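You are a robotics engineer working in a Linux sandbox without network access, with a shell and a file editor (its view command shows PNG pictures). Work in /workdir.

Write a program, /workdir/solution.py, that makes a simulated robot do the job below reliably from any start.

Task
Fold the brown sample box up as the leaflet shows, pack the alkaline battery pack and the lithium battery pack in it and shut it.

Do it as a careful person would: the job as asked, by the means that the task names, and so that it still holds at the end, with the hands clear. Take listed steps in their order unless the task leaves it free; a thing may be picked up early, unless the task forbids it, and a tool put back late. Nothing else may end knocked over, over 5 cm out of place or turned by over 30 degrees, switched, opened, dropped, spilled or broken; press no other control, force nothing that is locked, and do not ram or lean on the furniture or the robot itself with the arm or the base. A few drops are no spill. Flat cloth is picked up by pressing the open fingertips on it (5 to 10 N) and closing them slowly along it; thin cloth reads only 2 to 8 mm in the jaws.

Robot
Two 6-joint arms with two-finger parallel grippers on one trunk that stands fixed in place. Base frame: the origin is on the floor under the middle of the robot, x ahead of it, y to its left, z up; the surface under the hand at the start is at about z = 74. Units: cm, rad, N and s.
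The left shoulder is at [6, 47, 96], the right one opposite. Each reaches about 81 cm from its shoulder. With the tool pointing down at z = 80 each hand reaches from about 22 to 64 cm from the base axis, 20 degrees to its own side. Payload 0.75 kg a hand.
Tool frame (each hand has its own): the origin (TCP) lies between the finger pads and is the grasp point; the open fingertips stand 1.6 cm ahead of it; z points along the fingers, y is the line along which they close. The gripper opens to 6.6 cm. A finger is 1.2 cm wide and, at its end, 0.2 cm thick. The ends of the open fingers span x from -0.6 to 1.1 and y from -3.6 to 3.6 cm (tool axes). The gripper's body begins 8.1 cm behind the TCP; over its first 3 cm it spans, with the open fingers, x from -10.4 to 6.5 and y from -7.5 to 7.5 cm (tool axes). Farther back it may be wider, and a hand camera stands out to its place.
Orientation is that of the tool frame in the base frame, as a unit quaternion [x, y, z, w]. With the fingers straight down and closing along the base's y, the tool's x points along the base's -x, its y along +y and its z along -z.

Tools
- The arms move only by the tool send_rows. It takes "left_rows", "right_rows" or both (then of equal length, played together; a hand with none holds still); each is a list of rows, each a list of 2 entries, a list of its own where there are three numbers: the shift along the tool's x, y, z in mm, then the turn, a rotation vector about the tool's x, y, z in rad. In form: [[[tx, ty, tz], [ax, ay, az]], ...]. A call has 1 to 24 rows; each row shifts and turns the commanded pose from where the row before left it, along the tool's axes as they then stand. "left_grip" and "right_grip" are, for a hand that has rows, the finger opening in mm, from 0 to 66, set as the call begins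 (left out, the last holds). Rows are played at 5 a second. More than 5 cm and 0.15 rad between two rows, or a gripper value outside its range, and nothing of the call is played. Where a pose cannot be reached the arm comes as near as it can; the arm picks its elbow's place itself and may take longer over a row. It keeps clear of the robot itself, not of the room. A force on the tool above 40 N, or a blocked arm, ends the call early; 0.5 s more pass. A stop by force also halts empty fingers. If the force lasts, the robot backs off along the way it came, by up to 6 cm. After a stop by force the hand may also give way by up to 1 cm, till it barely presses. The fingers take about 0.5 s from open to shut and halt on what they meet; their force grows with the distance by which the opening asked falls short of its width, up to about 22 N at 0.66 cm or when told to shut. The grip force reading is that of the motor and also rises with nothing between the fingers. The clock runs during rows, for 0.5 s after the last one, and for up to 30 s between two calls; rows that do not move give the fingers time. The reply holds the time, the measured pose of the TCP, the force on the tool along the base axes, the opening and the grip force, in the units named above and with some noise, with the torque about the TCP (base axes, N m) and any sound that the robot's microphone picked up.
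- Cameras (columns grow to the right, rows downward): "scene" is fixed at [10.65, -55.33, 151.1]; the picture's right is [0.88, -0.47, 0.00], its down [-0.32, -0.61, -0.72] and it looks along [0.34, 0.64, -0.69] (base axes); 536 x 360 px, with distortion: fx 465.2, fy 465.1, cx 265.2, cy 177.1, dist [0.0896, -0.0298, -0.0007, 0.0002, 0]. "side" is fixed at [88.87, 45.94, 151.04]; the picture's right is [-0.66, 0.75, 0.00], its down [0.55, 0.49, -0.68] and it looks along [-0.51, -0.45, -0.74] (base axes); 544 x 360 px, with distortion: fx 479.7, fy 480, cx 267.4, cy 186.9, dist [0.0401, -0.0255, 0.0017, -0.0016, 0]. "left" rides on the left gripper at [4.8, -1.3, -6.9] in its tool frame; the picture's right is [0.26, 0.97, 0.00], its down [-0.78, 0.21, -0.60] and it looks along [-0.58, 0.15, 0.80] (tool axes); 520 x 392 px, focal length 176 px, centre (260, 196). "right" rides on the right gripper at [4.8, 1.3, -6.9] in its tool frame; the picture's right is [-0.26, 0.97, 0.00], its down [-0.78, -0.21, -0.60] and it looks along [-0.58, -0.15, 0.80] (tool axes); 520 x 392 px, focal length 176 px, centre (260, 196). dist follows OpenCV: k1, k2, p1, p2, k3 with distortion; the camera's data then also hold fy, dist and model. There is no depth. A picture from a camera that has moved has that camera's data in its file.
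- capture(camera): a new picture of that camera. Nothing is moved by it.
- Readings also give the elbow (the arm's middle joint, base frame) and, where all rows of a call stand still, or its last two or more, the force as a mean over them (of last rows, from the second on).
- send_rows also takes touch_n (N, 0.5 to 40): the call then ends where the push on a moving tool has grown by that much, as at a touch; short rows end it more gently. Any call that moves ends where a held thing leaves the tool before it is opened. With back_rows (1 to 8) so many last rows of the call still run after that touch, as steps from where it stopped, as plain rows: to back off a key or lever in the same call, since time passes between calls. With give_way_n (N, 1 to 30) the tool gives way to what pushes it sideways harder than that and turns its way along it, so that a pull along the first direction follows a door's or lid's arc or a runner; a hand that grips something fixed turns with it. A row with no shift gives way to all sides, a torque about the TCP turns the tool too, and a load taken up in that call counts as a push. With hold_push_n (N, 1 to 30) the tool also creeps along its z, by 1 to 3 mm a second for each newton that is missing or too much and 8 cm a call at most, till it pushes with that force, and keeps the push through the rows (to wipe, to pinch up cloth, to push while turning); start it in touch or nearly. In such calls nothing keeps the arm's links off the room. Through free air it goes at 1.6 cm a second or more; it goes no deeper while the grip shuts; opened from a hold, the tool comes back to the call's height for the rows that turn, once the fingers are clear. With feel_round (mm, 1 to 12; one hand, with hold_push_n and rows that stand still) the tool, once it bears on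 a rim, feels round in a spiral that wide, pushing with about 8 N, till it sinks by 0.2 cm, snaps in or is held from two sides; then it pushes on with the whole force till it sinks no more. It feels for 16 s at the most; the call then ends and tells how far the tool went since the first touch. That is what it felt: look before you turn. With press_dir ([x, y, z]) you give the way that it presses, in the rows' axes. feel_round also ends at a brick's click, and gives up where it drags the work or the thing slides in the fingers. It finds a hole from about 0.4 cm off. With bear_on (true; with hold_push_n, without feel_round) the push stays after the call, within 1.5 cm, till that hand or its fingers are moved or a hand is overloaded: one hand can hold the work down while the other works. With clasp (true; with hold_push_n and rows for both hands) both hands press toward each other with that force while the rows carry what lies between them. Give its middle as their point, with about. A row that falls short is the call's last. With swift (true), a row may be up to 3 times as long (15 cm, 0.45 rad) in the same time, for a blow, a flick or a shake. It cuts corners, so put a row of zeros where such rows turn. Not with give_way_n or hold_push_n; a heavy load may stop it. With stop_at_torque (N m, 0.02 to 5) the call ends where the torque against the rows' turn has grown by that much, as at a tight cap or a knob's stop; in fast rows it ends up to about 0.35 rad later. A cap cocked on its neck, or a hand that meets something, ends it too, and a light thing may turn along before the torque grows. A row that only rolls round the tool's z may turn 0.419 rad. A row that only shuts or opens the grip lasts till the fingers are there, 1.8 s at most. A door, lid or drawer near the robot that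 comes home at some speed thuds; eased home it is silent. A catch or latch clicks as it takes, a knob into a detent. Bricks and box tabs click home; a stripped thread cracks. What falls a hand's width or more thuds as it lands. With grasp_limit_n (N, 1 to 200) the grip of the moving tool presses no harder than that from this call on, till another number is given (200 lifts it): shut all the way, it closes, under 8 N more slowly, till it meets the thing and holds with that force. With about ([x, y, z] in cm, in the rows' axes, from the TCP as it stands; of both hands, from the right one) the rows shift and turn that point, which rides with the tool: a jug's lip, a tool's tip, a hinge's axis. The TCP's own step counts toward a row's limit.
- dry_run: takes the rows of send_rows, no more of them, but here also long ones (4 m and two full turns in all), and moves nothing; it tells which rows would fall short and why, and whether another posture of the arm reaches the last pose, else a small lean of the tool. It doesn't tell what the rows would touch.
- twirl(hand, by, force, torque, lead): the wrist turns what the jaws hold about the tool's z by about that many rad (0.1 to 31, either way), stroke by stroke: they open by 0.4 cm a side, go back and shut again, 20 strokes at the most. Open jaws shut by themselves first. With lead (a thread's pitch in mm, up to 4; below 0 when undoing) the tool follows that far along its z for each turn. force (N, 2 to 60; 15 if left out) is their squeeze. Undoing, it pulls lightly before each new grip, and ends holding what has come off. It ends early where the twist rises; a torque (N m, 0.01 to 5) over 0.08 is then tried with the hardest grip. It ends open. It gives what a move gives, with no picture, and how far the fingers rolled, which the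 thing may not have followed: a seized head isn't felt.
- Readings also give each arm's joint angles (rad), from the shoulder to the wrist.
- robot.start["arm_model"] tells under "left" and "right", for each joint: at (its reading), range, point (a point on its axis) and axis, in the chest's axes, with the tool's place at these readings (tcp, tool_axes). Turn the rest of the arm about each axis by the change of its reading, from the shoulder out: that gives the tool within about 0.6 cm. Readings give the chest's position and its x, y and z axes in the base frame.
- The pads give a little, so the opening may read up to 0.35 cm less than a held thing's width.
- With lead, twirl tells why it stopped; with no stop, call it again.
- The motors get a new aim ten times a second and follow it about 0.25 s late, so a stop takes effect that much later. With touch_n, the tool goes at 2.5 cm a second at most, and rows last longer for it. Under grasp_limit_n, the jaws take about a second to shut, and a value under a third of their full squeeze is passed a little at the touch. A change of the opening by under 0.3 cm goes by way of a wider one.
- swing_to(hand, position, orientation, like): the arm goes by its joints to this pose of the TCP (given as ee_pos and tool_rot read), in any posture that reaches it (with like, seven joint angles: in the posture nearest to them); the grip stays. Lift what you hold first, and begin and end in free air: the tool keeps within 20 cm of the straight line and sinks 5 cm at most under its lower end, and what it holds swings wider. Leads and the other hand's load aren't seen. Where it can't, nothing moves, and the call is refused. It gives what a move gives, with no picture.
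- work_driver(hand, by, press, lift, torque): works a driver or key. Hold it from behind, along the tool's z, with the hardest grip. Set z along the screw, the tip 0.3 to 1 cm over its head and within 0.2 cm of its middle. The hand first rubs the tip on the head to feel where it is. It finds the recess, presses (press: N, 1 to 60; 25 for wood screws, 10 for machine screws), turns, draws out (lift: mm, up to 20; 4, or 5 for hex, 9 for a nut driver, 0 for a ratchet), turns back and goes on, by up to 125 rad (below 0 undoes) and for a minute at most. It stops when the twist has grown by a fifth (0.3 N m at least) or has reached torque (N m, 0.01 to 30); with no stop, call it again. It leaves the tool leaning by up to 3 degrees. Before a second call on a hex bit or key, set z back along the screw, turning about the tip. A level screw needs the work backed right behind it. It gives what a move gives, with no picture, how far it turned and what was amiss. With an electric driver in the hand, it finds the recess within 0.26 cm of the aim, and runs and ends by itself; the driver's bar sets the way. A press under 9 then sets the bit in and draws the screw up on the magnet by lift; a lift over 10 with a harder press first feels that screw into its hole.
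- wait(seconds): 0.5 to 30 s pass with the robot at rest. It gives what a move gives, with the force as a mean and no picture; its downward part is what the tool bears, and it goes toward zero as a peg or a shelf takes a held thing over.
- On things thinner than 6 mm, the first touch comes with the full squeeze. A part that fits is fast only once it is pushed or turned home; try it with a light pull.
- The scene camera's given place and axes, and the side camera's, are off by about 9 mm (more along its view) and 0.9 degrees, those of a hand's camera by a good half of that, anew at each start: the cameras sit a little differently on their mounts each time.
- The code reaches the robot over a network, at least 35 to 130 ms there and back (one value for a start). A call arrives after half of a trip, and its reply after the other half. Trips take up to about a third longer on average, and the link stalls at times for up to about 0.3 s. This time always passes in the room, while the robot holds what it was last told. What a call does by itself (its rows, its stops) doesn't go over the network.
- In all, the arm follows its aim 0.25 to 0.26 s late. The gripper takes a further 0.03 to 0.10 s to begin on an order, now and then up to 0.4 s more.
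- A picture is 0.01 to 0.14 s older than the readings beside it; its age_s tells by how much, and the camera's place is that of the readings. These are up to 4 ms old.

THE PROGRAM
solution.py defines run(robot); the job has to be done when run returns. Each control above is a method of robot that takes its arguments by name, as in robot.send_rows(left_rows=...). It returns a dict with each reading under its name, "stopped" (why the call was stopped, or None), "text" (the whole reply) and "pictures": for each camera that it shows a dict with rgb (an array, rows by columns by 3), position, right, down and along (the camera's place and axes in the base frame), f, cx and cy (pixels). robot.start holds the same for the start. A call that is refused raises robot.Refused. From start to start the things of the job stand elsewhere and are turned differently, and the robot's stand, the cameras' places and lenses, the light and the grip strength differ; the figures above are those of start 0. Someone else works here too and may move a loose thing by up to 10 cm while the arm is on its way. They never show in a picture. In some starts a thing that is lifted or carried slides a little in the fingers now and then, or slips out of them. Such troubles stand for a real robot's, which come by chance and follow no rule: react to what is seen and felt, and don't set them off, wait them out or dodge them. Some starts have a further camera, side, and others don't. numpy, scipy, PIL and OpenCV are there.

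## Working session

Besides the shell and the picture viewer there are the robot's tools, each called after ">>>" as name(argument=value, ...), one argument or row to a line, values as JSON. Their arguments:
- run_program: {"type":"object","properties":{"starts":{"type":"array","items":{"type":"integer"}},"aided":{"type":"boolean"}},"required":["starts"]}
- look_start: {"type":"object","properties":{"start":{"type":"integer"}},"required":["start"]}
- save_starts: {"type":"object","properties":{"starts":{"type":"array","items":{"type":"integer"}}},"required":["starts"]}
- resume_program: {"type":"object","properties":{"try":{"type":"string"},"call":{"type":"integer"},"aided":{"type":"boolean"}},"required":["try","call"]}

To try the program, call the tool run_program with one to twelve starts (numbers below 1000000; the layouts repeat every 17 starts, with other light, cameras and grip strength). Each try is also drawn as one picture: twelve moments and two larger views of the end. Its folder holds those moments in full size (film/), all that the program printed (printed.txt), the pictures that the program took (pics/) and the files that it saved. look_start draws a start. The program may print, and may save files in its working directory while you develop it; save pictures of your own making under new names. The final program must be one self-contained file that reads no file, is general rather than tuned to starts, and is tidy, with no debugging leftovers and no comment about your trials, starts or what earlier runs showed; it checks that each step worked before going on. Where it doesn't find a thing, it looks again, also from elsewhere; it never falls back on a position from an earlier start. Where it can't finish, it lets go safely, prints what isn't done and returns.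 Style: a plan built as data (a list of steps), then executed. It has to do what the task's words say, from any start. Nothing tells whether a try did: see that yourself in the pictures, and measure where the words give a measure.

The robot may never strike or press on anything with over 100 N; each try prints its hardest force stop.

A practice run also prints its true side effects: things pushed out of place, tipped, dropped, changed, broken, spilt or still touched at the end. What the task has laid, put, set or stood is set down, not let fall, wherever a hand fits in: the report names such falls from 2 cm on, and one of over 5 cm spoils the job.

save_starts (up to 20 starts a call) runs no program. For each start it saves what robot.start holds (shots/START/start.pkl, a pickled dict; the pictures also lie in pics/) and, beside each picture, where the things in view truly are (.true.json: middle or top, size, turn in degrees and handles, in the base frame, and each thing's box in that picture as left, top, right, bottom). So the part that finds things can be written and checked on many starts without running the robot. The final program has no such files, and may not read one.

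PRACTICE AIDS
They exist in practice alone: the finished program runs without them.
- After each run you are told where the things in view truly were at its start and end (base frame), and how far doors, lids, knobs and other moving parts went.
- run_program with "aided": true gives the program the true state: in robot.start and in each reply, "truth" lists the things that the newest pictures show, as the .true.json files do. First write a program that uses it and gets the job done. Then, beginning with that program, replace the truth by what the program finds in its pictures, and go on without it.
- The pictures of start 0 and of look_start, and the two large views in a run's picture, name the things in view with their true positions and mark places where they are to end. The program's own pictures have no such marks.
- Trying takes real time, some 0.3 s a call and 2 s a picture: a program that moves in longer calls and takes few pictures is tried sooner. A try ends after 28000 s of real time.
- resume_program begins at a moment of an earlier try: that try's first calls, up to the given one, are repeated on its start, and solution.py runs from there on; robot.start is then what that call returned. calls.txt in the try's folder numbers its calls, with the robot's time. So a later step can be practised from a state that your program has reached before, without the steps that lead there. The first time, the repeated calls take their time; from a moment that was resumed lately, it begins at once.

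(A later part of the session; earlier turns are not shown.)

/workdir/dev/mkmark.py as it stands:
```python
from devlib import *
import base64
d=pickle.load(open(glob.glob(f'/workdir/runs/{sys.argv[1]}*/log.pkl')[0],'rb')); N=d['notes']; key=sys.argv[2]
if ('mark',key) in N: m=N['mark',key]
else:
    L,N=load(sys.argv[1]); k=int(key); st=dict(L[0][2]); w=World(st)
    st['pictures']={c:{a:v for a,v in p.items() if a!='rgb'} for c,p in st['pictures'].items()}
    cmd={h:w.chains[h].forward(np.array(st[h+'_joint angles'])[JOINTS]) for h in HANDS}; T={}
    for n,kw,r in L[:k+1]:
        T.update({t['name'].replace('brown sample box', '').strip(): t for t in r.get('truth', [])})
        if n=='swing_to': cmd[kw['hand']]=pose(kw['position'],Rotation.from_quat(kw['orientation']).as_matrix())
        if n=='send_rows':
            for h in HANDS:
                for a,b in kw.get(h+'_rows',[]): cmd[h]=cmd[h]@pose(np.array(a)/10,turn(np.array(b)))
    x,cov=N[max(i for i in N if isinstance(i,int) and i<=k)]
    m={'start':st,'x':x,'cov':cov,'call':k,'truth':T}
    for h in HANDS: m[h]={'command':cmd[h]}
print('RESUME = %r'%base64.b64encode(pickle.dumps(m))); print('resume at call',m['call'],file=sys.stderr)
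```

View /workdir/v/a.png

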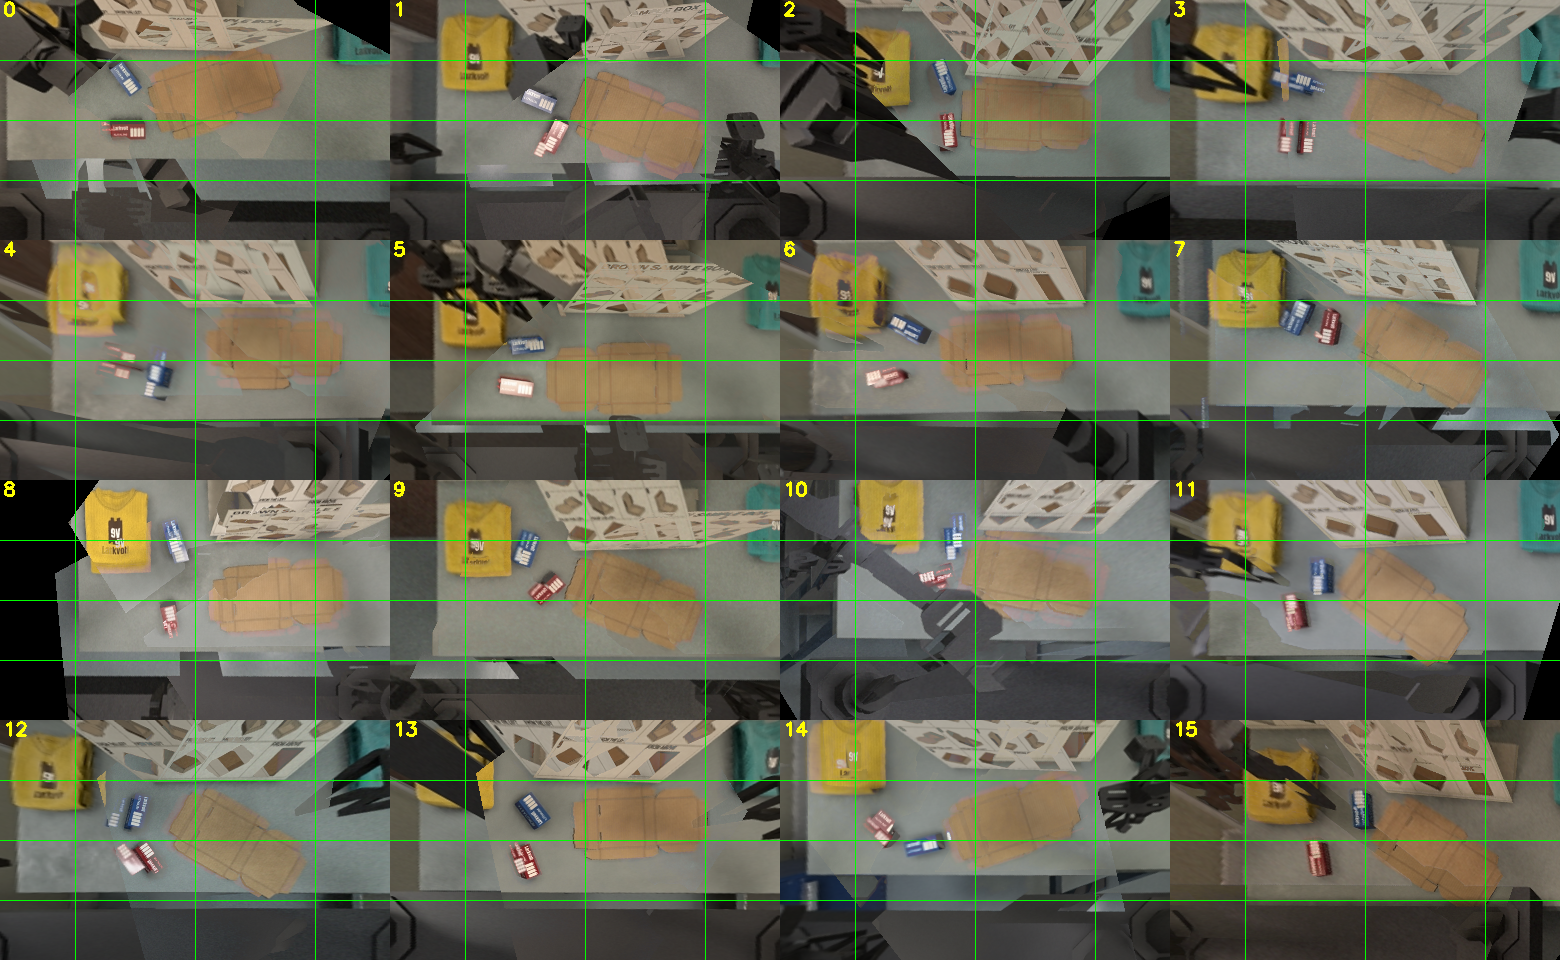

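```bash
cd /workdir; ls; ls dev; cat dev/a_geom.py; cat dev/b_arm.py
```

```text
__pycache__
dev
pics
runs
shots
solution.py
start0
v
a_geom.py
an1.py
an2.py
an3.py
an4.py
an5.py
an6.py
an7.py
b_arm.py
build.sh
c_world.py
d_fit.py
devlib.py
e1.py
e2.py
e3.py
e_move.py
ff.pkl
flatfit.py
k1.py
kin.py
lib0.py
lib1.py
mkmark.py
mont.py
o1.py
rec.py
t1.py
vis0.py
x4.py
x5.py
x6.py
x7.py
xlib.py
"""Fold the sample box, pack both battery packs in it and shut it.

Lengths are in cm, hinge angles in degrees. The box frame has its origin on the
table under the middle of the box's floor, y toward the lid and z up.
"""
import cv2
import numpy as np
from scipy.ndimage import gaussian_filter, map_coordinates
from scipy.spatial.transform import Rotation

HANDS = ("left", "right")
TABLE_Z = 74.0
EX, EY, EZ = np.eye(3)


class Failed(Exception):
    """A step could not be done."""


# ---------------------------------------------------------------- geometry

def unit(v):
    v = np.asarray(v, float)
    return v / np.linalg.norm(v)


def skew(v):
    return np.array([[0, -v[2], v[1]], [v[2], 0, -v[0]], [-v[1], v[0], 0]])


def turn(rotvec):
    """Rotation matrix of a rotation vector."""
    k = skew(rotvec)
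    a = np.linalg.norm(rotvec)
    if a < 1e-9:
        return np.eye(3) + k
    return np.eye(3) + np.sin(a) / a * k + (1 - np.cos(a)) / a ** 2 * k @ k


def rotvec_of(rot):
    return Rotation.from_matrix(rot).as_rotvec()


def pose(position=(0, 0, 0), rot=np.eye(3)):
    t = np.eye(4)
    t[:3, :3], t[:3, 3] = rot, position
    return t


def inverse(t):
    return pose(-t[:3, :3].T @ t[:3, 3], t[:3, :3].T)


def apply(t, points):
    return np.asarray(points, float) @ t[:3, :3].T + t[:3, 3]


def about(point, rotvec):
    """The turn by rotvec about an axis through point."""
    rot = turn(rotvec)
    return pose(point - rot @ point, rot)


def nudge(six):
    return pose(six[:3], turn(six[3:]))


def gap(a, b):
    """Shift and turn that lead from pose a to pose b, along the outer axes."""
    return np.r_[b[:3, 3] - a[:3, 3], rotvec_of(b[:3, :3] @ a[:3, :3].T)]


def blend(a, b, share):
    d = gap(a, b) * share
    return pose(a[:3, 3] + d[:3], turn(d[3:]) @ a[:3, :3])


def sind(degrees):
    return np.sin(np.radians(degrees))


def cosd(degrees):
    return np.cos(np.radians(degrees))


# ---------------------------------------------------------------- the blank

CARD = 0.25
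SIDE_X, END_Y, EAR_Y, WALL = 8.15, 7.65, 7.38, 3.7
TOP_Y, INNER_Y, LID_Y, FLAP_Y, WING_X = -11.35, -12.05, 11.35, 25.6, 7.8


def both_halves(half):
    return half + [(-x, y) for x, y in reversed(half)]


def blank_panels():
    """name -> (parent, point on the hinge, hinge axis, outline when flat)."""
    panels = {
        "floor": (None, (0, 0), EX, both_halves([(SIDE_X, -END_Y), (SIDE_X, END_Y)])),
        "front": ("floor", (0, -END_Y), -EX, both_halves([(8.28, TOP_Y), (8.28, -END_Y)])),
        "top": ("front", (0, TOP_Y), -EX, both_halves([(7.88, INNER_Y), (7.93, TOP_Y)])),
        "inner": ("top", (0, INNER_Y), -EX, both_halves(
            [(2.75, -15.42), (2.9, -15.7), (6.1, -15.7), (6.25, -15.42), (7.63, -15.42), (7.88, INNER_Y)])),
        "back": ("floor", (0, END_Y), EX, both_halves([(8.25, END_Y), (8.25, LID_Y)])),
        "lid": ("back", (0, LID_Y), EX, both_halves([(WING_X, LID_Y), (WING_X, FLAP_Y)])),
        "flap": ("lid", (0, FLAP_Y), EX, both_halves([(7.33, FLAP_Y), (6.1, 28.5)])),
    }
    ear = [(8.47, EAR_Y), (11.73, EAR_Y), (11.73, 9.95), (10.72, 11.85), (8.47, 11.85)]
    wing = [(WING_X, 12.05), (8.4, 12.15), (9.2, 12.7), (10.1, 13.75), (10.7, 15.0),
            (10.7, 23.85), (WING_X, 25.0)]
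    for s in (1, -1):
        side = [(SIDE_X, -EAR_Y), (11.9, -EAR_Y), (11.9, EAR_Y), (SIDE_X, EAR_Y)]
        panels["side", s] = ("floor", (s * SIDE_X, 0), -s * EY, [(s * x, y) for x, y in side])
        panels["wing", s] = ("lid", (s * WING_X, 0), -s * EY, [(s * x, y) for x, y in wing])
        for e in (1, -1):
            panels["ear", s, e] = (("side", s), (0, e * EAR_Y), e * EX, [(s * x, e * y) for x, y in ear])
    return panels


PANELS = blank_panels()
NAMES = list(PANELS)
HINGES = NAMES[1:]
SLOTS = [[(s * x, y) for x, y in ((2.68, -7.13), (6.33, -7.13), (6.33, -6.65), (2.68, -6.65))] for s in (1, -1)]


def hinge_point(name):
    return np.array([*PANELS[name][1], CARD / 2])


def panel_poses(angles):
    """Where each panel is carried from its flat place, in the box frame."""
    poses = {"floor": np.eye(4)}
    for name in HINGES:
        parent, _, axis, _ = PANELS[name]
        poses[name] = poses[parent] @ about(hinge_point(name), np.radians(angles.get(name, 0)) * axis)
    return poses


def lineage(name):
    """The hinges between the floor and this panel."""
    return [] if name == "floor" else lineage(PANELS[name][0]) + [name]


# ---------------------------------------------------------------- the arms

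JOINTS = [0, 1, 3, 4, 5, 6]
TIP_X, TIP_Z, TIP_HALF = 0.39, 1.6, 0.5


class Chain:
    """Kinematics of one arm, as its motors read."""

    def __init__(self, start, hand):
        model = start["arm_model"][hand]
        chest = pose(start["chest position"], Rotation.from_matrix(np.transpose(start["chest axes"])).as_matrix())
        self.at = np.array(model["at"])[JOINTS]
        self.low, self.high = np.array(model["range"])[JOINTS].T
        self.points = apply(chest, np.array(model["point"])[JOINTS])
        self.axes = np.array([unit(a) for a in np.array(model["axis"])[JOINTS]]) @ chest[:3, :3].T
        self.tool = chest @ pose(model["tcp"], Rotation.from_matrix(np.transpose(model["tool_axes"])).as_matrix())

    def links(self, q):
        """The tool's pose, and each joint's place and axis."""
        t, points, axes = np.eye(4), [], []
        for point, axis, angle in zip(self.points, self.axes, q - self.at):
            points.append(apply(t, point))
            axes.append(t[:3, :3] @ axis)
            t = t @ about(point, axis * angle)
        return t @ self.tool, np.array(points), np.array(axes)

    def forward(self, q):
        return self.links(q)[0]

    def weight_levers(self, q):
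        """How hard the arm's own weight bears on each joint; about 1 at the shoulder at full reach."""
        tool, points, axes = self.links(q)
        middles = (points[1] + points[2]) / 2, (points[2] + points[4]) / 2, (points[4] + tool[:3, 3]) / 2
        levers = np.zeros(6)
        for middle, last in zip(middles, (1, 2, 5)):
            levers[:last + 1] += (np.cross(middle - points, -EZ) * axes).sum(1)[:last + 1] / 120
        return levers

    def solve(self, target, q):
        """Joint angles near q for a tool pose, and by how much they miss it."""
        scale = np.array([1, 1, 1, 20, 20, 20])
        for _ in range(60):
            tool, points, axes = self.links(q)
            miss = gap(tool, target) * scale
            if np.linalg.norm(miss) < 0.005:
                break
            jac = np.hstack([np.cross(axes, tool[:3, 3] - points), 20 * axes]).T
            step = np.linalg.solve(jac.T @ jac + 0.5 * np.eye(6), jac.T @ miss)
            q = np.clip(q + step * min(1, 0.3 / np.abs(step).max()), self.low + 0.06, self.high - 0.06)
        return q, np.linalg.norm(miss)
```

```bash
cd /workdir/dev; cat c_world.py d_fit.py
```

```text
# ---------------------------------------------------------------- what the robot knows

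def hand_camera_mount(hand):
    s = 1 if hand == "right" else -1
    right, along = unit([-0.2567 * s, 0.9665, 0]), unit([-0.5772, -0.1534 * s, 0.8021])
    down = unit(np.cross(along, right))
    return pose([4.75, 1.3 * s, -6.93], np.column_stack([np.cross(down, along), down, along]))


class View:
    """One picture, with its lens and the arm's readings when it was taken."""

    def __init__(self, camera, picture, joints, widths):
        self.camera, self.lens, self.joints, self.widths = camera, picture, joints, widths
        self.rgb = picture["rgb"].astype(np.float32)
        self.size = np.array(self.rgb.shape[1::-1])
        self.grey = gaussian_filter(self.rgb.mean(2), 0.7)
        self.warmth = gaussian_filter(self.rgb[..., 0] - self.rgb[..., 2], 0.7)

    def pixels(self, points):
        """Pixels of points that are given in the camera's frame."""
        lens = self.lens
        depth = np.maximum(points[..., 2], 0.3)
        x, y = points[..., 0] / depth, points[..., 1] / depth
        if "dist" in lens:
            k1, k2, p1, p2, k3 = lens["dist"]
            r = np.minimum(x * x + y * y, 1.5)
            g = 1 + r * (k1 + r * (k2 + r * k3))
            x, y = x * g + 2 * p1 * x * y + p2 * (r + 2 * x * x), y * g + p1 * (r + 2 * y * y) + 2 * p2 * x * y
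        return np.stack([lens["cx"] + lens["f"] * x, lens["cy"] + lens.get("fy", lens["f"]) * y], -1)

    def inside(self, pixels, margin=3):
        return ((pixels > margin) & (pixels < self.size - 1 - margin)).all(-1)


def sample(image, pixels):
    return map_coordinates(image, [pixels[..., 1], pixels[..., 0]], order=1, mode="nearest")


class World:
    """A Kalman filter over the arms' and cameras' errors, the box's pose and its hinges."""

    def __init__(self, start):
        self.chains = {hand: Chain(start, hand) for hand in HANDS}
        self.fixed = {name: pose(p["position"], Rotation.from_matrix(
            np.column_stack([p["right"], p["down"], p["along"]])).as_matrix())
            for name, p in start["pictures"].items() if name not in HANDS}
        spreads = {"box": [5, 5, 0.15, 0.001, 0.001, 0.3], "hinges": [0.2] * len(HINGES),
                   "jitter": [0.05] * 3 + [0.002] * 3}
        for hand in HANDS:
            spreads[hand, "offsets"] = [0.025, 0.02, 0.02, 0.05, 0.04, 0.05]
            spreads[hand, "sag"] = [1e-4, 0.015, 0.015, 0.02, 0.02, 1e-4]
            spreads[hand] = [0.4, 0.4, 0.6] + [0.007] * 3
        for name in self.fixed:
            spreads[name] = [0.7, 0.7, 1.2] + [0.012] * 3
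        ends = np.cumsum([len(s) for s in spreads.values()])
        self.index = {key: np.arange(end - len(s), end) for (key, s), end in zip(spreads.items(), ends)}
        self.spreads = spreads
        self.x = np.zeros(ends[-1])
        self.cov = np.diag(np.concatenate(list(spreads.values())) ** 2)

    def reset(self, index, values, spreads):
        self.x[index] = values
        self.cov[index, :] = self.cov[:, index] = 0
        self.cov[index, index] = np.square(spreads)

    def place_box(self, x, y, yaw, shift=3.0, twist=0.15):
        self.reset(self.index["box"][[0, 1, 5]], [x, y, yaw], [shift, shift, twist])

    def box_may_have_moved(self, shift, twist):
        index = self.index["box"][[0, 1, 5]]
        self.cov[index, index] += np.square([shift, shift, twist])

    def expect(self, name, angle, spread):
        self.reset(self.index["hinges"][[HINGES.index(name)]], [angle], [spread])

    def part(self, key, x=None):
        return (self.x if x is None else x)[self.index[key]]

    def angles(self, x=None):
        return dict(zip(HINGES, self.part("hinges", x)))

    def box(self, x=None):
        b = self.part("box", x)
        return pose(b[:3] + TABLE_Z * EZ, turn([b[3], b[4], 0]) @ turn(b[5] * EZ))

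    def joint_errors(self, hand, q, x=None):
        return self.part((hand, "offsets"), x) + self.part((hand, "sag"), x) * self.chains[hand].weight_levers(q)

    def tool(self, hand, q, x=None):
        """Where the tool truly is at these readings."""
        return self.chains[hand].forward(q + self.joint_errors(hand, q, x))

    def readings_for(self, hand, target, q):
        """The readings, near q, at which the tool truly is at target, and the miss."""
        errors = self.joint_errors(hand, q)
        true, miss = self.chains[hand].solve(target, q + errors)
        return true - self.joint_errors(hand, true - errors), miss

    def mount(self, hand, x=None):
        return hand_camera_mount(hand) @ nudge(self.part(hand, x))

    def camera(self, view, x=None):
        name = view.camera
        if name in HANDS:
            t = self.tool(name, view.joints[name], x) @ self.mount(name, x)
        else:
            t = self.fixed[name] @ nudge(self.part(name, x))
        return t @ nudge(self.part("jitter", x))

    def step(self, x, jac, residuals, weights):
        """One Gauss-Newton step from x, with the filter's state as the prior."""
        info = jac.T @ (jac * weights[:, None])
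        cov = np.linalg.solve(np.eye(len(x)) + self.cov @ info, self.cov)
        return self.x + cov @ (info @ (x - self.x) - jac.T @ (weights * residuals)), (cov + cov.T) / 2


def finger_edges(width):
    """Points on the fingers' outline as the hand camera sees it, their tangents, and a point within."""
    points, tangents, within = [], [], []
    for s in (1, -1):
        near = np.array([TIP_X + TIP_HALF, s * (width / 2 - 0.04), TIP_Z])
        far = near - 2 * TIP_HALF * EX
        up_near, up_far = np.array([0.189, s * 0.477, -1]), np.array([-0.332, s * 0.084, -1])
        for a, b in ((0.8 * near + 0.2 * far, 0.2 * near + 0.8 * far), (near + 0.3 * up_near, near + 2.2 * up_near),
                     (far + 0.3 * up_far, far + 2.8 * up_far)):
            points += list(np.linspace(a, b, 10))
            tangents += [b - a] * 10
            within += [(near + far + up_near + up_far) / 2] * 10
    return np.array(points), np.array(tangents), np.array(within)


def edge_normals(view, to_camera, points, tangents, outward):
    """Pixels of edge points, and the edges' normals in the picture."""
    pixels = view.pixels(apply(to_camera, points))
    along = view.pixels(apply(to_camera, points + 0.02 * tangents)) - pixels
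    normals = along[:, ::-1] * [1, -1] / (np.linalg.norm(along, axis=1)[:, None] + 1e-9)
    out = view.pixels(apply(to_camera, points + 0.02 * outward)) - pixels
    return pixels, normals * np.where((out * normals).sum(1) < 0, -1, 1)[:, None]


def calibrate_mount(world, view):
    """Find how a hand camera sits on its gripper from the open fingers in its picture."""
    hand = view.camera
    points, tangents, within = finger_edges(view.widths[hand])
    light = gaussian_filter(view.rgb.max(2), 0.6)
    shade = np.log(light + 25)
    to_camera = inverse(hand_camera_mount(hand))
    _, normals = edge_normals(view, to_camera, points, tangents, points - within)
    sideways = np.arange(-1.6, 1.6, 0.08)
    shifts = np.stack(np.meshgrid(sideways, sideways, np.arange(-2, 2.1, 0.25)), -1).reshape(-1, 3)
    pixels = view.pixels(apply(to_camera, points) - shifts[:, None])
    contrast = sample(shade, pixels + 2.5 * normals) - sample(shade, pixels - 2.5 * normals)
    x = world.x.copy()
    x[world.index[hand][:3]] = shifts[np.minimum(contrast, 0.5).mean(1).argmax()]
    for reach in (6, 4, 3, 2, 2):
        pixels, normals = edge_normals(view, inverse(world.mount(hand, x)), points, tangents, points - within)
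        offsets = np.arange(-reach, reach + 0.01, 0.1)
        line = pixels[:, None] + normals[:, None] * offsets[:, None]
        rise = sample(light, line + normals[:, None]) - sample(light, line - normals[:, None])
        miss = -offsets[rise.argmax(1)]
        jac = np.zeros((len(points), len(x)))
        for i in world.index[hand]:
            moved = view.pixels(apply(inverse(world.mount(hand, x + 1e-4 * (np.arange(len(x)) == i))), points))
            jac[:, i] = ((moved - pixels) * normals).sum(1) / 1e-4
        found = rise.max(1) > 10
        x, cov = world.step(x, jac, miss, found / (1 + (3 * miss / reach) ** 2) / 0.7 ** 2)
    if np.mean(found & (np.abs(miss) < 0.8)) < 0.7:
        return False
    world.x, world.cov = x, cov
    return True


# ---------------------------------------------------------------- seeing the box

GRID = 20


def flat_labels():
    """A map of the flat blank: which panel lies at each place, or -1."""
    labels = np.full((50 * GRID, 28 * GRID), -1, np.int32)
    for i, outline in [(i, PANELS[n][3]) for i, n in enumerate(NAMES)] + [(-1, slot) for slot in SLOTS]:
        corners = np.round(((np.array(outline) + [14, 18]) * GRID - 0.5) * 16).astype(np.int32)
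        cv2.fillPoly(labels, [corners], i, shift=4)
    return labels


LABELS = flat_labels()


def label_at(points):
    cells = np.clip(np.nan_to_num((points[..., :2] + [14, 18]) * GRID), 0, [28 * GRID - 1, 50 * GRID - 1]).astype(int)
    return LABELS[cells[..., 1], cells[..., 0]]


def blank_edges():
    """Points along all panels' edges: place, tangent, outward way, panel, and the panel joined there or -1."""
    rows = []
    for i, name in enumerate(NAMES):
        for outline in [PANELS[name][3]] + (SLOTS if name == "floor" else []):
            corners = np.c_[np.array(outline, float), np.zeros(len(outline))]
            for a, b in zip(corners, np.roll(corners, -1, 0)):
                count = int(np.linalg.norm(b - a) / 0.4)
                for share in (np.arange(count) + 0.5) / max(count, 1) if count > 1 else ():
                    point, tangent = a + share * (b - a), unit(b - a)
                    out = np.cross(tangent, EZ)
                    out = -out if label_at(point + 0.1 * out) == i else out
                    rows.append((point, tangent, out, i, label_at(point + 0.1 * out)))
    return [np.array(column) for column in zip(*rows)]


EDGE_POINTS, EDGE_TANGENTS, EDGE_OUT, EDGE_PANEL, EDGE_JOINED = blank_edges()
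CARRIED_BY = np.array([[hinge in lineage(name) for hinge in HINGES] for name in NAMES])


def first_hit(poses, eye, points):
    """For rays from the eye through points: the first panel hit (or -1), and how far along (1 at the point)."""
    panel, share = np.full(len(points), -1), np.full(len(points), np.inf)
    for i, name in enumerate(NAMES):
        back = inverse(poses[name])
        origin, rays = apply(back, eye), (points - eye) @ back[:3, :3].T
        face = CARD if origin[2] > CARD / 2 else 0
        t = (face - origin[2]) / np.where(np.abs(rays[:, 2]) < 1e-9, 1e-9, rays[:, 2])
        hit = (t > 0) & (t < share) & (label_at(origin + t[:, None] * rays) == i)
        panel[hit], share[hit] = i, t[hit]
    return panel, share


def gripper_hulls(width):
    """Convex pieces that cover a gripper, in its tool frame: two fingers, the body and its bracket."""
    def slab(xs, ys, z):
        return [(x, y, z) for x in xs for y in ys]
    fingers = [slab((-0.15, 0.9), (s * width / 2, s * (width / 2 + 0.2)), TIP_Z)
               + slab((-2.3, 2.1), (s * width / 2, s * (width / 2 + 2.8)), -4.0)
               + slab((-2.3, 2.1), (s * width / 2, s * (width / 2 + 2.8)), -8.1) for s in (1, -1)]
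    body = slab((-4, 4), (-7.5, 7.5), -8.1) + slab((-4, 4), (-7.5, 7.5), -11) + slab((-4, 4), (-3, 3), -22)
    bracket = slab((-10.4, -4), (-2.5, 2.5), -7.5) + slab((-10.4, -4), (-2.5, 2.5), -13)
    return [np.array(piece) for piece in fingers + [body, bracket]]


def robot_mask(world, view, margin=4):
    """The part of a picture that the grippers and forearms may cover."""
    mask = np.zeros(view.grey.shape, np.uint8)
    to_camera = inverse(world.camera(view))
    cube = np.array([(x, y, z) for x in (-1, 1) for y in (-1, 1) for z in (-1, 1)])
    for hand in HANDS:
        hulls = gripper_hulls(view.widths[hand])
        if hand == view.camera:
            pieces = [apply(inverse(world.mount(hand)), hull) for hull in hulls[:2]]
        else:
            tool = to_camera @ world.tool(hand, view.joints[hand])
            joints = apply(to_camera, world.chains[hand].links(view.joints[hand])[1])
            pieces = [apply(tool, hull) for hull in hulls]
            pieces += [np.vstack([joints[a] + 3.5 * cube, joints[b] + 3.5 * cube]) for a, b in ((1, 2), (2, 4))]
        for piece in pieces:
            dense = np.concatenate([(piece[:, None] * t + piece * (1 - t)).reshape(-1, 3) for t in (0, 0.15, 0.3, 0.5)])
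            dense = dense[dense[:, 2] > 1]
            if len(dense):
                outline = cv2.convexHull(np.clip(view.pixels(dense), -3000, 3000).round().astype(np.int32))
                cv2.fillConvexPoly(mask, outline, 1)
    return cv2.dilate(mask, np.ones((2 * margin + 1,) * 2))


class Edges:
    """The box's edges that a view should show in a given state."""

    def __init__(self, world, view, x, mask, only=None):
        self.view, self.mask = view, mask
        self.to_camera = inverse(world.camera(view, x)) @ world.box(x)
        self.poses = poses = panel_poses(world.angles(x))
        eye = inverse(self.to_camera)[:3, 3]
        stack = np.array([poses[name] for name in NAMES])
        height = ((eye - stack[:, :3, 3]) * stack[:, :3, 2]).sum(1) - CARD / 2
        keep = EDGE_JOINED < EDGE_PANEL
        if only is not None:
            keep &= CARRIED_BY[EDGE_PANEL, HINGES.index(only)] & (EDGE_JOINED != NAMES.index(PANELS[only][0]))
        panel, joined = EDGE_PANEL[keep], EDGE_JOINED[keep]
        rots = stack[panel, :3, :3]
        flat = EDGE_POINTS[keep] + CARD * (height[panel] > 0)[:, None] * EZ
        points, tangents, out = (np.einsum("nij,nj->ni", rots, v) for v in (flat, EDGE_TANGENTS[keep], EDGE_OUT[keep]))
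        points += stack[panel, :3, 3]
        pixels, normals = edge_normals(view, self.to_camera, points, tangents, out)
        distance = np.linalg.norm(points - eye, axis=1)
        depth = apply(self.to_camera, points)[:, 2]
        across = np.cross(tangents, (points - eye) / distance[:, None])
        across *= np.sign((across * out).sum(1))[:, None] / (np.linalg.norm(across, axis=1)[:, None] + 1e-9)
        beyond, beyond_at = first_hit(poses, eye, points + 0.2 * across)
        front_at = first_hit(poses, eye, points - 0.05 * across)[1]
        seen = (depth > 3) & view.inside(pixels) & (sample(mask, pixels) == 0)
        seen &= (np.minimum(front_at, beyond_at) > 1 - 0.6 / distance)
        bend = (rots[:, :, 2] * stack[joined, :3, 2]).sum(1)
        crease = (joined >= 0) & (bend > cosd(12)) & (height[panel] > 0)
        kind = np.where(crease, CREASE, np.where(beyond < 0, OUTLINE, SEAM))
        self.points, self.pixels, self.normals, self.panel, self.kind, self.depth = (
            a[seen] for a in (points, pixels, normals, panel, kind, depth))

    def strength(self, offsets):
        """How well the picture shows each edge at these offsets along its normal; 1 is barely."""
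        view, normals = self.view, self.normals[:, None]
        line = self.pixels[:, None] + normals * offsets[:, None]
        step = np.abs(sample(view.grey, line - normals) - sample(view.grey, line + normals))
        brown = sample(view.warmth, line - 2.5 * normals) > 0.33 * (sample(view.grey, line - 2.5 * normals) + 10)
        outline = (sample(view.warmth, line - normals) - sample(view.warmth, line + normals)) * brown
        wide = np.clip(0.3 * view.lens["f"] / self.depth, 1.5, 6)[:, None, None] * normals
        valley = np.minimum(sample(view.grey, line - wide), sample(view.grey, line + wide)) - sample(view.grey, line)
        kind = self.kind[:, None]
        strength = np.where(kind == OUTLINE, outline / 9, np.where(kind == CREASE, valley / 3, step / 5))
        return strength * view.inside(line) * (sample(self.mask, line) == 0)

    def jacobian(self, world, x):
        """How each edge moves along its normal with the state."""
        view, jac = self.view, np.zeros((len(self.points), len(x)))
        in_camera = apply(self.to_camera, self.points)
        pull = np.stack([((view.pixels(in_camera + 1e-3 * e) - self.pixels) * self.normals).sum(1) / 1e-3
                         for e in np.eye(3)], 1) @ self.to_camera[:3, :3]
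        wrench = np.c_[pull, np.cross(self.points, pull)]
        keys = ["box", "jitter", view.camera] + [(view.camera, k) for k in ("offsets", "sag") if view.camera in HANDS]
        back = inverse(self.to_camera)
        for i in np.concatenate([world.index[key] for key in keys]):
            y = x + 1e-5 * (np.arange(len(x)) == i)
            moved = back @ inverse(world.camera(view, y)) @ world.box(y)
            jac[:, i] = wrench @ np.r_[moved[:3, 3], moved[2, 1], moved[0, 2], moved[1, 0]] / 1e-5
        for k, name in enumerate(HINGES):
            t = self.poses[name]
            axis = t[:3, :3] @ PANELS[name][2]
            twist = np.r_[np.cross(apply(t, hinge_point(name)), axis), axis] * np.pi / 180
            jac[:, world.index["hinges"][k]] = wrench @ twist * CARRIED_BY[self.panel, k]
        return jac


OUTLINE, CREASE, SEAM = range(3)


def fit_box(world, view, x=None):
    """Fit the model to a picture. Gives the state, its covariance and the share of the edges that were found."""
    world.reset(world.index["jitter"], 0, world.spreads["jitter"])
    mask = robot_mask(world, view)
    x = world.x.copy() if x is None else x
    cov, share = world.cov, 0.0
    for limit in (30, 24, 16, 10, 6, 4, 3, 2.5):
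        edges = Edges(world, view, x, mask)
        if len(edges.points) < 25:
            return x, cov, 0.0
        jac = edges.jacobian(world, x)
        doubt = np.sqrt(np.einsum("ni,ij,nj->n", jac, world.cov, jac))
        reach = np.clip(2.5 * doubt, 2.5, limit)
        offsets = np.arange(-limit, limit + 0.01, 0.25)
        strength = np.minimum(edges.strength(offsets), np.inf if limit < 8 else 4)
        strength = strength * (np.abs(offsets) <= reach[:, None]) * (1 - 0.4 * (offsets / reach[:, None]) ** 2 * (limit > 4))
        miss = -offsets[strength.argmax(1)]
        found = (strength.max(1) > 1) & (np.abs(miss) < reach - 0.2) & ((edges.kind == OUTLINE) | (reach < 8))
        spread = np.hypot(1.2, 0.15 * view.lens["f"] / edges.depth) * np.where(edges.kind == OUTLINE, 1, 1.5)
        residuals = miss
        for _ in range(3):
            weights = found / spread ** 2 / (1 + (residuals / np.maximum(reach / 4, 0.8)) ** 2)
            new, cov = world.step(x, jac, miss, weights)
            residuals = miss + jac @ (new - x)
        x = new
        sure = edges.kind == OUTLINE
        share = (found & (np.abs(residuals) < 1.5))[sure].sum() / max(sure.sum(), 20)
    return x, cov, share
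```

```bash
cd /workdir/dev; cat e_move.py rec.py xlib.py build.sh devlib.py
```

```text
# ---------------------------------------------------------------- moving

STIFFNESS = np.array([150, 265, 230, 40, 50, 30]) * 100.0    # N cm / rad
FRICTION = np.radians([0.2, 0.35, 0.58, 0.3, 0.33, 0.3])
LOADED_FRICTION = np.radians([0, 1.0, 0, 0, 0, 0])
DROOP = np.radians([0, 1.4, 0.9, 0, 0, 0])


class Aim:
    """A pose that a tool is to truly reach, at so many cm a row, pressing with a force (N, base axes)."""

    def __init__(self, tool, pace=3.0, press=(0, 0, 0)):
        self.tool, self.pace, self.press = tool, pace, np.array(press, float)


class Arm:
    """Turns aims into rows, leading each joint by the angle that its friction holds it back."""

    def __init__(self, world, hand, q):
        self.world, self.hand, self.chain = world, hand, world.chains[hand]
        self.lag = np.zeros((2, 6))
        self.restart(q, self.chain.forward(q))

    def restart(self, q, command):
        self.q, self.command, self.way, self.press = q, command, np.zeros(6), np.zeros(3)

    def lead(self, q, way, press):
        levers = self.chain.weight_levers(q)
        tool, points, axes = self.chain.links(q)
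        torque = np.cross(axes, apply(tool, [TIP_X, 0, TIP_Z]) - points) @ press
        learnt = (self.lag[0] * (1 - way) + self.lag[1] * (1 + way)) / 2
        return way * (FRICTION + LOADED_FRICTION * np.abs(levers)) - DROOP * levers + learnt + torque / STIFFNESS

    def stations(self, aims, q):
        """The joint readings and force for each row along the aims."""
        here, press, out = self.world.tool(self.hand, q), self.press, []
        for aim in aims:
            d = gap(here, aim.tool)
            count = int(np.ceil(max(np.linalg.norm(d[:3]) / aim.pace, np.linalg.norm(d[3:]) / min(0.11, 0.1 * aim.pace),
                                    np.linalg.norm(aim.press - press) / 4, 0.5)))
            for share in np.arange(1, count + 1) / count:
                q, miss = self.world.readings_for(self.hand, blend(here, aim.tool, share), q)
                if miss > 0.3:
                    raise Failed(f"the {self.hand} hand cannot reach {np.round(aim.tool[:3, 3], 1)}")
                out.append((q, press + share * (aim.press - press)))
            here, press = aim.tool, aim.press
        return out

    def commands(self, stations, q):
        """The commanded poses that bring the arm from readings q through the stations."""
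        out, way = [], self.way
        for target, press in stations:
            way = np.clip(way + (target - q) / 0.001, -1, 1)
            q = target
            out.append((self.chain.forward(q + self.lead(q, way, press)), q, way, press))
        return out

    def learn(self, before, q):
        """Take in how far the joints that just ran freely have fallen short."""
        ran = (np.abs(self.way) == 1) & ((q - before) * self.way > 0.004)
        short = np.clip(self.q - q, -0.01, 0.01) * ran
        self.lag += 0.5 * short * np.array([self.way < 0, self.way > 0])


def row_between(a, b):
    step = inverse(a) @ b
    return [(10 * step[:3, 3]).tolist(), rotvec_of(step[:3, :3]).tolist()]


class Rig:
    """The robot, driven by true poses."""

    def __init__(self, robot):
        self.robot = robot
        self.world = World(robot.start)
        self.read(robot.start)
        self.arms = {hand: Arm(self.world, hand, self.joints[hand]) for hand in HANDS}

    def read(self, reply):
        self.reply = reply
        self.joints = {hand: np.array(reply[hand + "_joint angles"])[JOINTS] for hand in HANDS}
        self.widths = {hand: reply[hand + "_gripper_width"] for hand in HANDS}

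    def tool(self, hand):
        return self.world.tool(hand, self.joints[hand])

    def view(self, camera):
        return View(camera, self.robot.capture(camera=camera)["pictures"][camera], self.joints, self.widths)

    def swing(self, hand, target):
        """Go through free air by the joints; afterwards the commanded pose is known."""
        arm = self.arms[hand]
        q, _ = self.world.readings_for(hand, target, self.joints[hand])
        command = arm.chain.forward(q)
        self.read(self.robot.swing_to(hand=hand, position=command[:3, 3].tolist(),
                                      orientation=Rotation.from_matrix(command[:3, :3]).as_quat().tolist(),
                                      like=np.insert(q, 2, 0).tolist()))
        arm.restart(q, command)

    def move(self, aims, grips=None, free=False, **options):
        """Play {hand: [Aim, ...]} together; grips gives {hand: opening in cm}."""
        grips = grips or {}
        plans = {}
        for hand, path in aims.items():
            arm, q = self.arms[hand], self.joints[hand]
            plans[hand] = arm.commands(arm.stations(path, q), q)
        last = {hand: self.arms[hand].command for hand in plans}
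        rows = []
        for i in range(max(len(plan) for plan in plans.values())):
            states = {hand: plan[min(i, len(plan) - 1)] for hand, plan in plans.items()}
            steps = [gap(last[hand], states[hand][0]) for hand in plans]
            count = int(max(max(np.linalg.norm(d[:3]) / 4.8, np.linalg.norm(d[3:]) / 0.145) for d in steps)) + 1
            for share in np.arange(1, count + 1) / count:
                rows.append({hand: (blend(last[hand], s[0], share), *s[1:]) for hand, s in states.items()})
            last = {hand: state[0] for hand, state in states.items()}
        for first in range(0, len(rows), 24):
            call, before = dict(options), self.joints
            for hand in plans:
                arm = self.arms[hand]
                call[hand + "_rows"] = []
                for row in rows[first:first + 24]:
                    call[hand + "_rows"].append(row_between(arm.command, row[hand][0]))
                    arm.command, arm.q, arm.way, arm.press = row[hand]
                if hand in grips:
                    call[hand + "_grip"] = 10 * grips[hand]
            self.read(self.robot.send_rows(**call))
            if self.reply["stopped"]:
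                raise Failed(f"a move was stopped: {self.reply['stopped']}")
            for hand in plans if free else ():
                self.arms[hand].learn(before[hand], self.joints[hand])


import pickle, traceback, builtins, base64
RESUME = None
np.set_printoptions(precision=2, suppress=True, linewidth=200)
LOGF = open('log.txt', 'w')
def say(*a):
    builtins.print(*a, file=LOGF, flush=True)
class Rec:
    """development wrapper: logs every call"""
    def __init__(s, robot):
        s._r = robot; s.start = robot.start; s.Refused = robot.Refused; s.log = [('start', {}, s._slim(robot.start))]; s.notes = {}; s.truth = {}; s.clock = 0; s.base = 0; s._t(robot.start)
    def _t(s, r):
        s.clock = r.get('clock', s.clock)
        s.fresh = {t['name'].replace('brown sample box', '').strip(): t for t in r.get('truth', [])}
        s.truth.update(s.fresh)
    def _slim(s, r):
        o = {k: v for k, v in r.items() if k not in ('pictures',)}
        o['pictures'] = {c: dict(p) for c, p in r.get('pictures', {}).items()}
        for p in o['pictures'].values():
            p['rgb'] = cv2.imencode('.png', p['rgb'])[1]
        return o
    def __getattr__(s, n):
        def f(**kw):
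            r = getattr(s._r, n)(**kw); s.log.append((n, kw, s._slim(r))); s._t(r); return r
        return f
    def save(s):
        pickle.dump({'log': s.log, 'notes': s.notes}, open('log.pkl', 'wb'))
    def state(s):
        T = s.fresh
        a = ' '.join('%s=%.0f' % (''.join(w[0] for w in n.split()) + n[-1] * (n[-4:] == 'flap'), t['now']) for n, t in sorted(T.items()) if 'now' in t and abs(t['now']) > 0.5)
        x = T.get('')
        return '#%d t=%.0f box %s %s/%s | %s' % (s.base + len(s.log) - 1, s.clock, x and x['centre'], x and x['yaw'], x and x['tilt'], a)
TRUE_NAME = {'front wall': 'front', 'wall top': 'top', 'inner wall': 'inner', 'back wall': 'back', 'lid': 'lid', 'lid flap': 'flap'}
for _n, _s in (('right', 1), ('left', -1)):
    TRUE_NAME.update({_n + ' side': ('side', _s), _n + ' lid wing': ('wing', _s), _n + ' front ear': ('ear', _s, -1), _n + ' back ear': ('ear', _s, 1)})
def true_box(T):
    t = T['']; yaw = np.radians(t['yaw']); c = np.array(t['centre'][:2])
    return c[0], c[1], yaw
def hand_rot(lean, camera, side=0):
    """lean: horizontal vector (deg) the hand's body leans toward; camera: heading of the camera side"""
    x = unit(camera); z = -EZ
    R = np.column_stack([x, np.cross(z, x), z])
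    return turn(np.radians(np.cross(EZ, [lean[0], lean[1], 0]))) @ R
class X:
    def __init__(s, robot):
        s.r = robot
        if RESUME:
            st = pickle.loads(base64.b64decode(RESUME)); robot.start = dict(st['start'], **{k: v for k, v in robot.start.items() if k != 'pictures'})
            s.rig = Rig(robot); s.w = s.rig.world; s.w.x, s.w.cov = st['x'], st['cov']; robot.base = st['call']; robot.truth = dict(st['truth'], **robot.truth)
            for h in HANDS: s.rig.arms[h].__dict__.update(st[h])
            return
        s.rig = Rig(robot); s.w = s.rig.world
        s.w.place_box(*true_box(robot.truth), 0.1, 0.006)
        if robot.start['clock'] < 1:
            vs = {c: View(c, p, s.rig.joints, s.rig.widths) for c, p in robot.start['pictures'].items()}
            for h in HANDS: say('mount', calibrate_mount(s.w, vs[h]))
            for c in vs: s.fit(vs[c])
    def mark(s, name):
        st = dict(s.r.start); st['pictures'] = {c: {k: v for k, v in p.items() if k != 'rgb'} for c, p in st['pictures'].items()}
        d = {'start': st, 'x': s.w.x.copy(), 'cov': s.w.cov.copy(), 'call': s.r.base + len(s.r.log) - 1, 'truth': dict(s.r.truth)}
        for h in HANDS: d[h] = {k: np.copy(v) for k, v in s.rig.arms[h].__dict__.items() if isinstance(v, np.ndarray)}
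        s.r.notes['mark', name] = d; say('MARK', name, d['call'])
    def sync(s):
        for n, t in s.r.fresh.items():
            if n in TRUE_NAME: s.w.expect(TRUE_NAME[n], t['now'], .3)
    def fit(s, v):
        s.sync()
        x, cov, sh = fit_box(s.w, v)
        msg = ''
        if v.camera in HANDS:
            tipb = lambda x: apply(inverse(s.w.box(x)) @ s.w.tool(v.camera, v.joints[v.camera], x), [.39, 0, 1.6])
            msg = tipb(x) - tipb(s.w.x)
        if sh > .5: s.w.x, s.w.cov = x, cov
        s.r.notes[len(s.r.log) - 1] = (s.w.x.copy(), s.w.cov.copy())
        say('  look', v.camera, round(sh, 2), msg, s.w.part('box')[:3], np.degrees(s.w.part('box')[5]).round(1))
    def look(s, *cams):
        for c in cams: s.fit(s.rig.view(c))
    def snap(s, *cams):
        for c in cams:
            s.rig.view(c); s.r.notes[len(s.r.log) - 1] = (s.w.x.copy(), s.w.cov.copy())
    def T(s, p, R, fy=0):
        """tool pose for the fingertip's lowest corner level at p"""
        p = np.array(p, float) + EZ * TIP_HALF * abs(R[2, 0])
        return s.w.box() @ pose(p - R @ [TIP_X, fy, TIP_Z], R)
    def tip(s, h, fy=0):
        t = inverse(s.w.box()) @ s.rig.tool(h)
        return apply(t, [TIP_X, fy, TIP_Z]) - EZ * TIP_HALF * abs(t[2, 0])
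    def go(s, h, pts, R, pace=3., press=0, fy=0, grip=None, free=None):
        if np.ndim(pts) == 1: pts = [pts]
        s.rig.move({h: [Aim(s.T(p, R, fy), pace, -press * EZ) for p in pts]}, None if grip is None else {h: grip}, free=(pts[-1][2] > 4.5) if free is None else free)
        say(h[0], np.array(pts[-1], float), 'err', s.tip(h, fy) - pts[-1], 'F', s.rig.reply[h + '_ft_force'], s.r.state())
def run(robot):
    robot = Rec(robot)
    try: run2(X(robot))
    except Exception: say(traceback.format_exc()); print(traceback.format_exc()[-120:])
    finally: robot.save()
#!/bin/bash
# usage: [R="run mark"] build.sh files...
cd /workdir/dev; cat [a-z]_*.py rec.py "$@" > ../solution.py
if [ -n "$R" ]; then python3 mkmark.py $R >> ../solution.py; fi
python3 -m py_compile ../solution.py; date
import pickle, sys, glob, os, numpy as np, cv2
np.set_printoptions(precision=2,suppress=True,linewidth=200)
D='/workdir/dev/'
def source(files): return ''.join(open(D+f).read() for f in files)
def parts(): return sorted(os.path.basename(f) for f in glob.glob(D+'[a-z]_*.py'))
exec(compile(source(parts()),'sol','exec'))
def load(run):
    f=glob.glob(f'/workdir/runs/{run}*/log.pkl')[0]; d=pickle.load(open(f,'rb')); L=d['log']; last={}
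    for n,kw,r in L:
        for k,v in last.items():
            if k not in('pictures','stopped','text'): r.setdefault(k,v)
        last=r
        for p in r['pictures'].values(): p['rgb']=cv2.imdecode(p['rgb'],1)
    return L,d['notes']
def view_of(r,cam):
    return View(cam,r['pictures'][cam],{h:np.array(r[h+'_joint angles'])[JOINTS] for h in HANDS},{h:r[h+'_gripper_width'] for h in HANDS})
def overlay(w,v,x=None,S=2,mask=True):
    x=w.x if x is None else x
    im=cv2.resize(v.lens['rgb'][...,::-1],None,fx=S,fy=S,interpolation=cv2.INTER_CUBIC); im=(255*(im/255.)**.8).astype(np.uint8)
    m=robot_mask(w,v); e=Edges(w,v,x,m)
    for p,k in zip(e.pixels,e.kind): cv2.circle(im,tuple((((p+.5)*S-.5)*4).round().astype(int)),5,[(255,0,0),(0,160,0),(0,0,255)][k],-1,shift=2)
    if mask: cv2.drawContours(im,cv2.findContours(cv2.resize(m,None,fx=S,fy=S),cv2.RETR_LIST,cv2.CHAIN_APPROX_SIMPLE)[0],-1,(0,255,255),1)
    return im
def sheet(ims,cols,name='a'):
    H=max(i.shape[0] for i in ims);W=max(i.shape[1] for i in ims); out=np.zeros((H*-(-len(ims)//cols),W*cols,3),np.uint8)
    for k,i in enumerate(ims): out[k//cols*H:k//cols*H+i.shape[0],k%cols*W:k%cols*W+i.shape[1]]=i
    cv2.imwrite(f'/workdir/v/{name}.png',out)
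```

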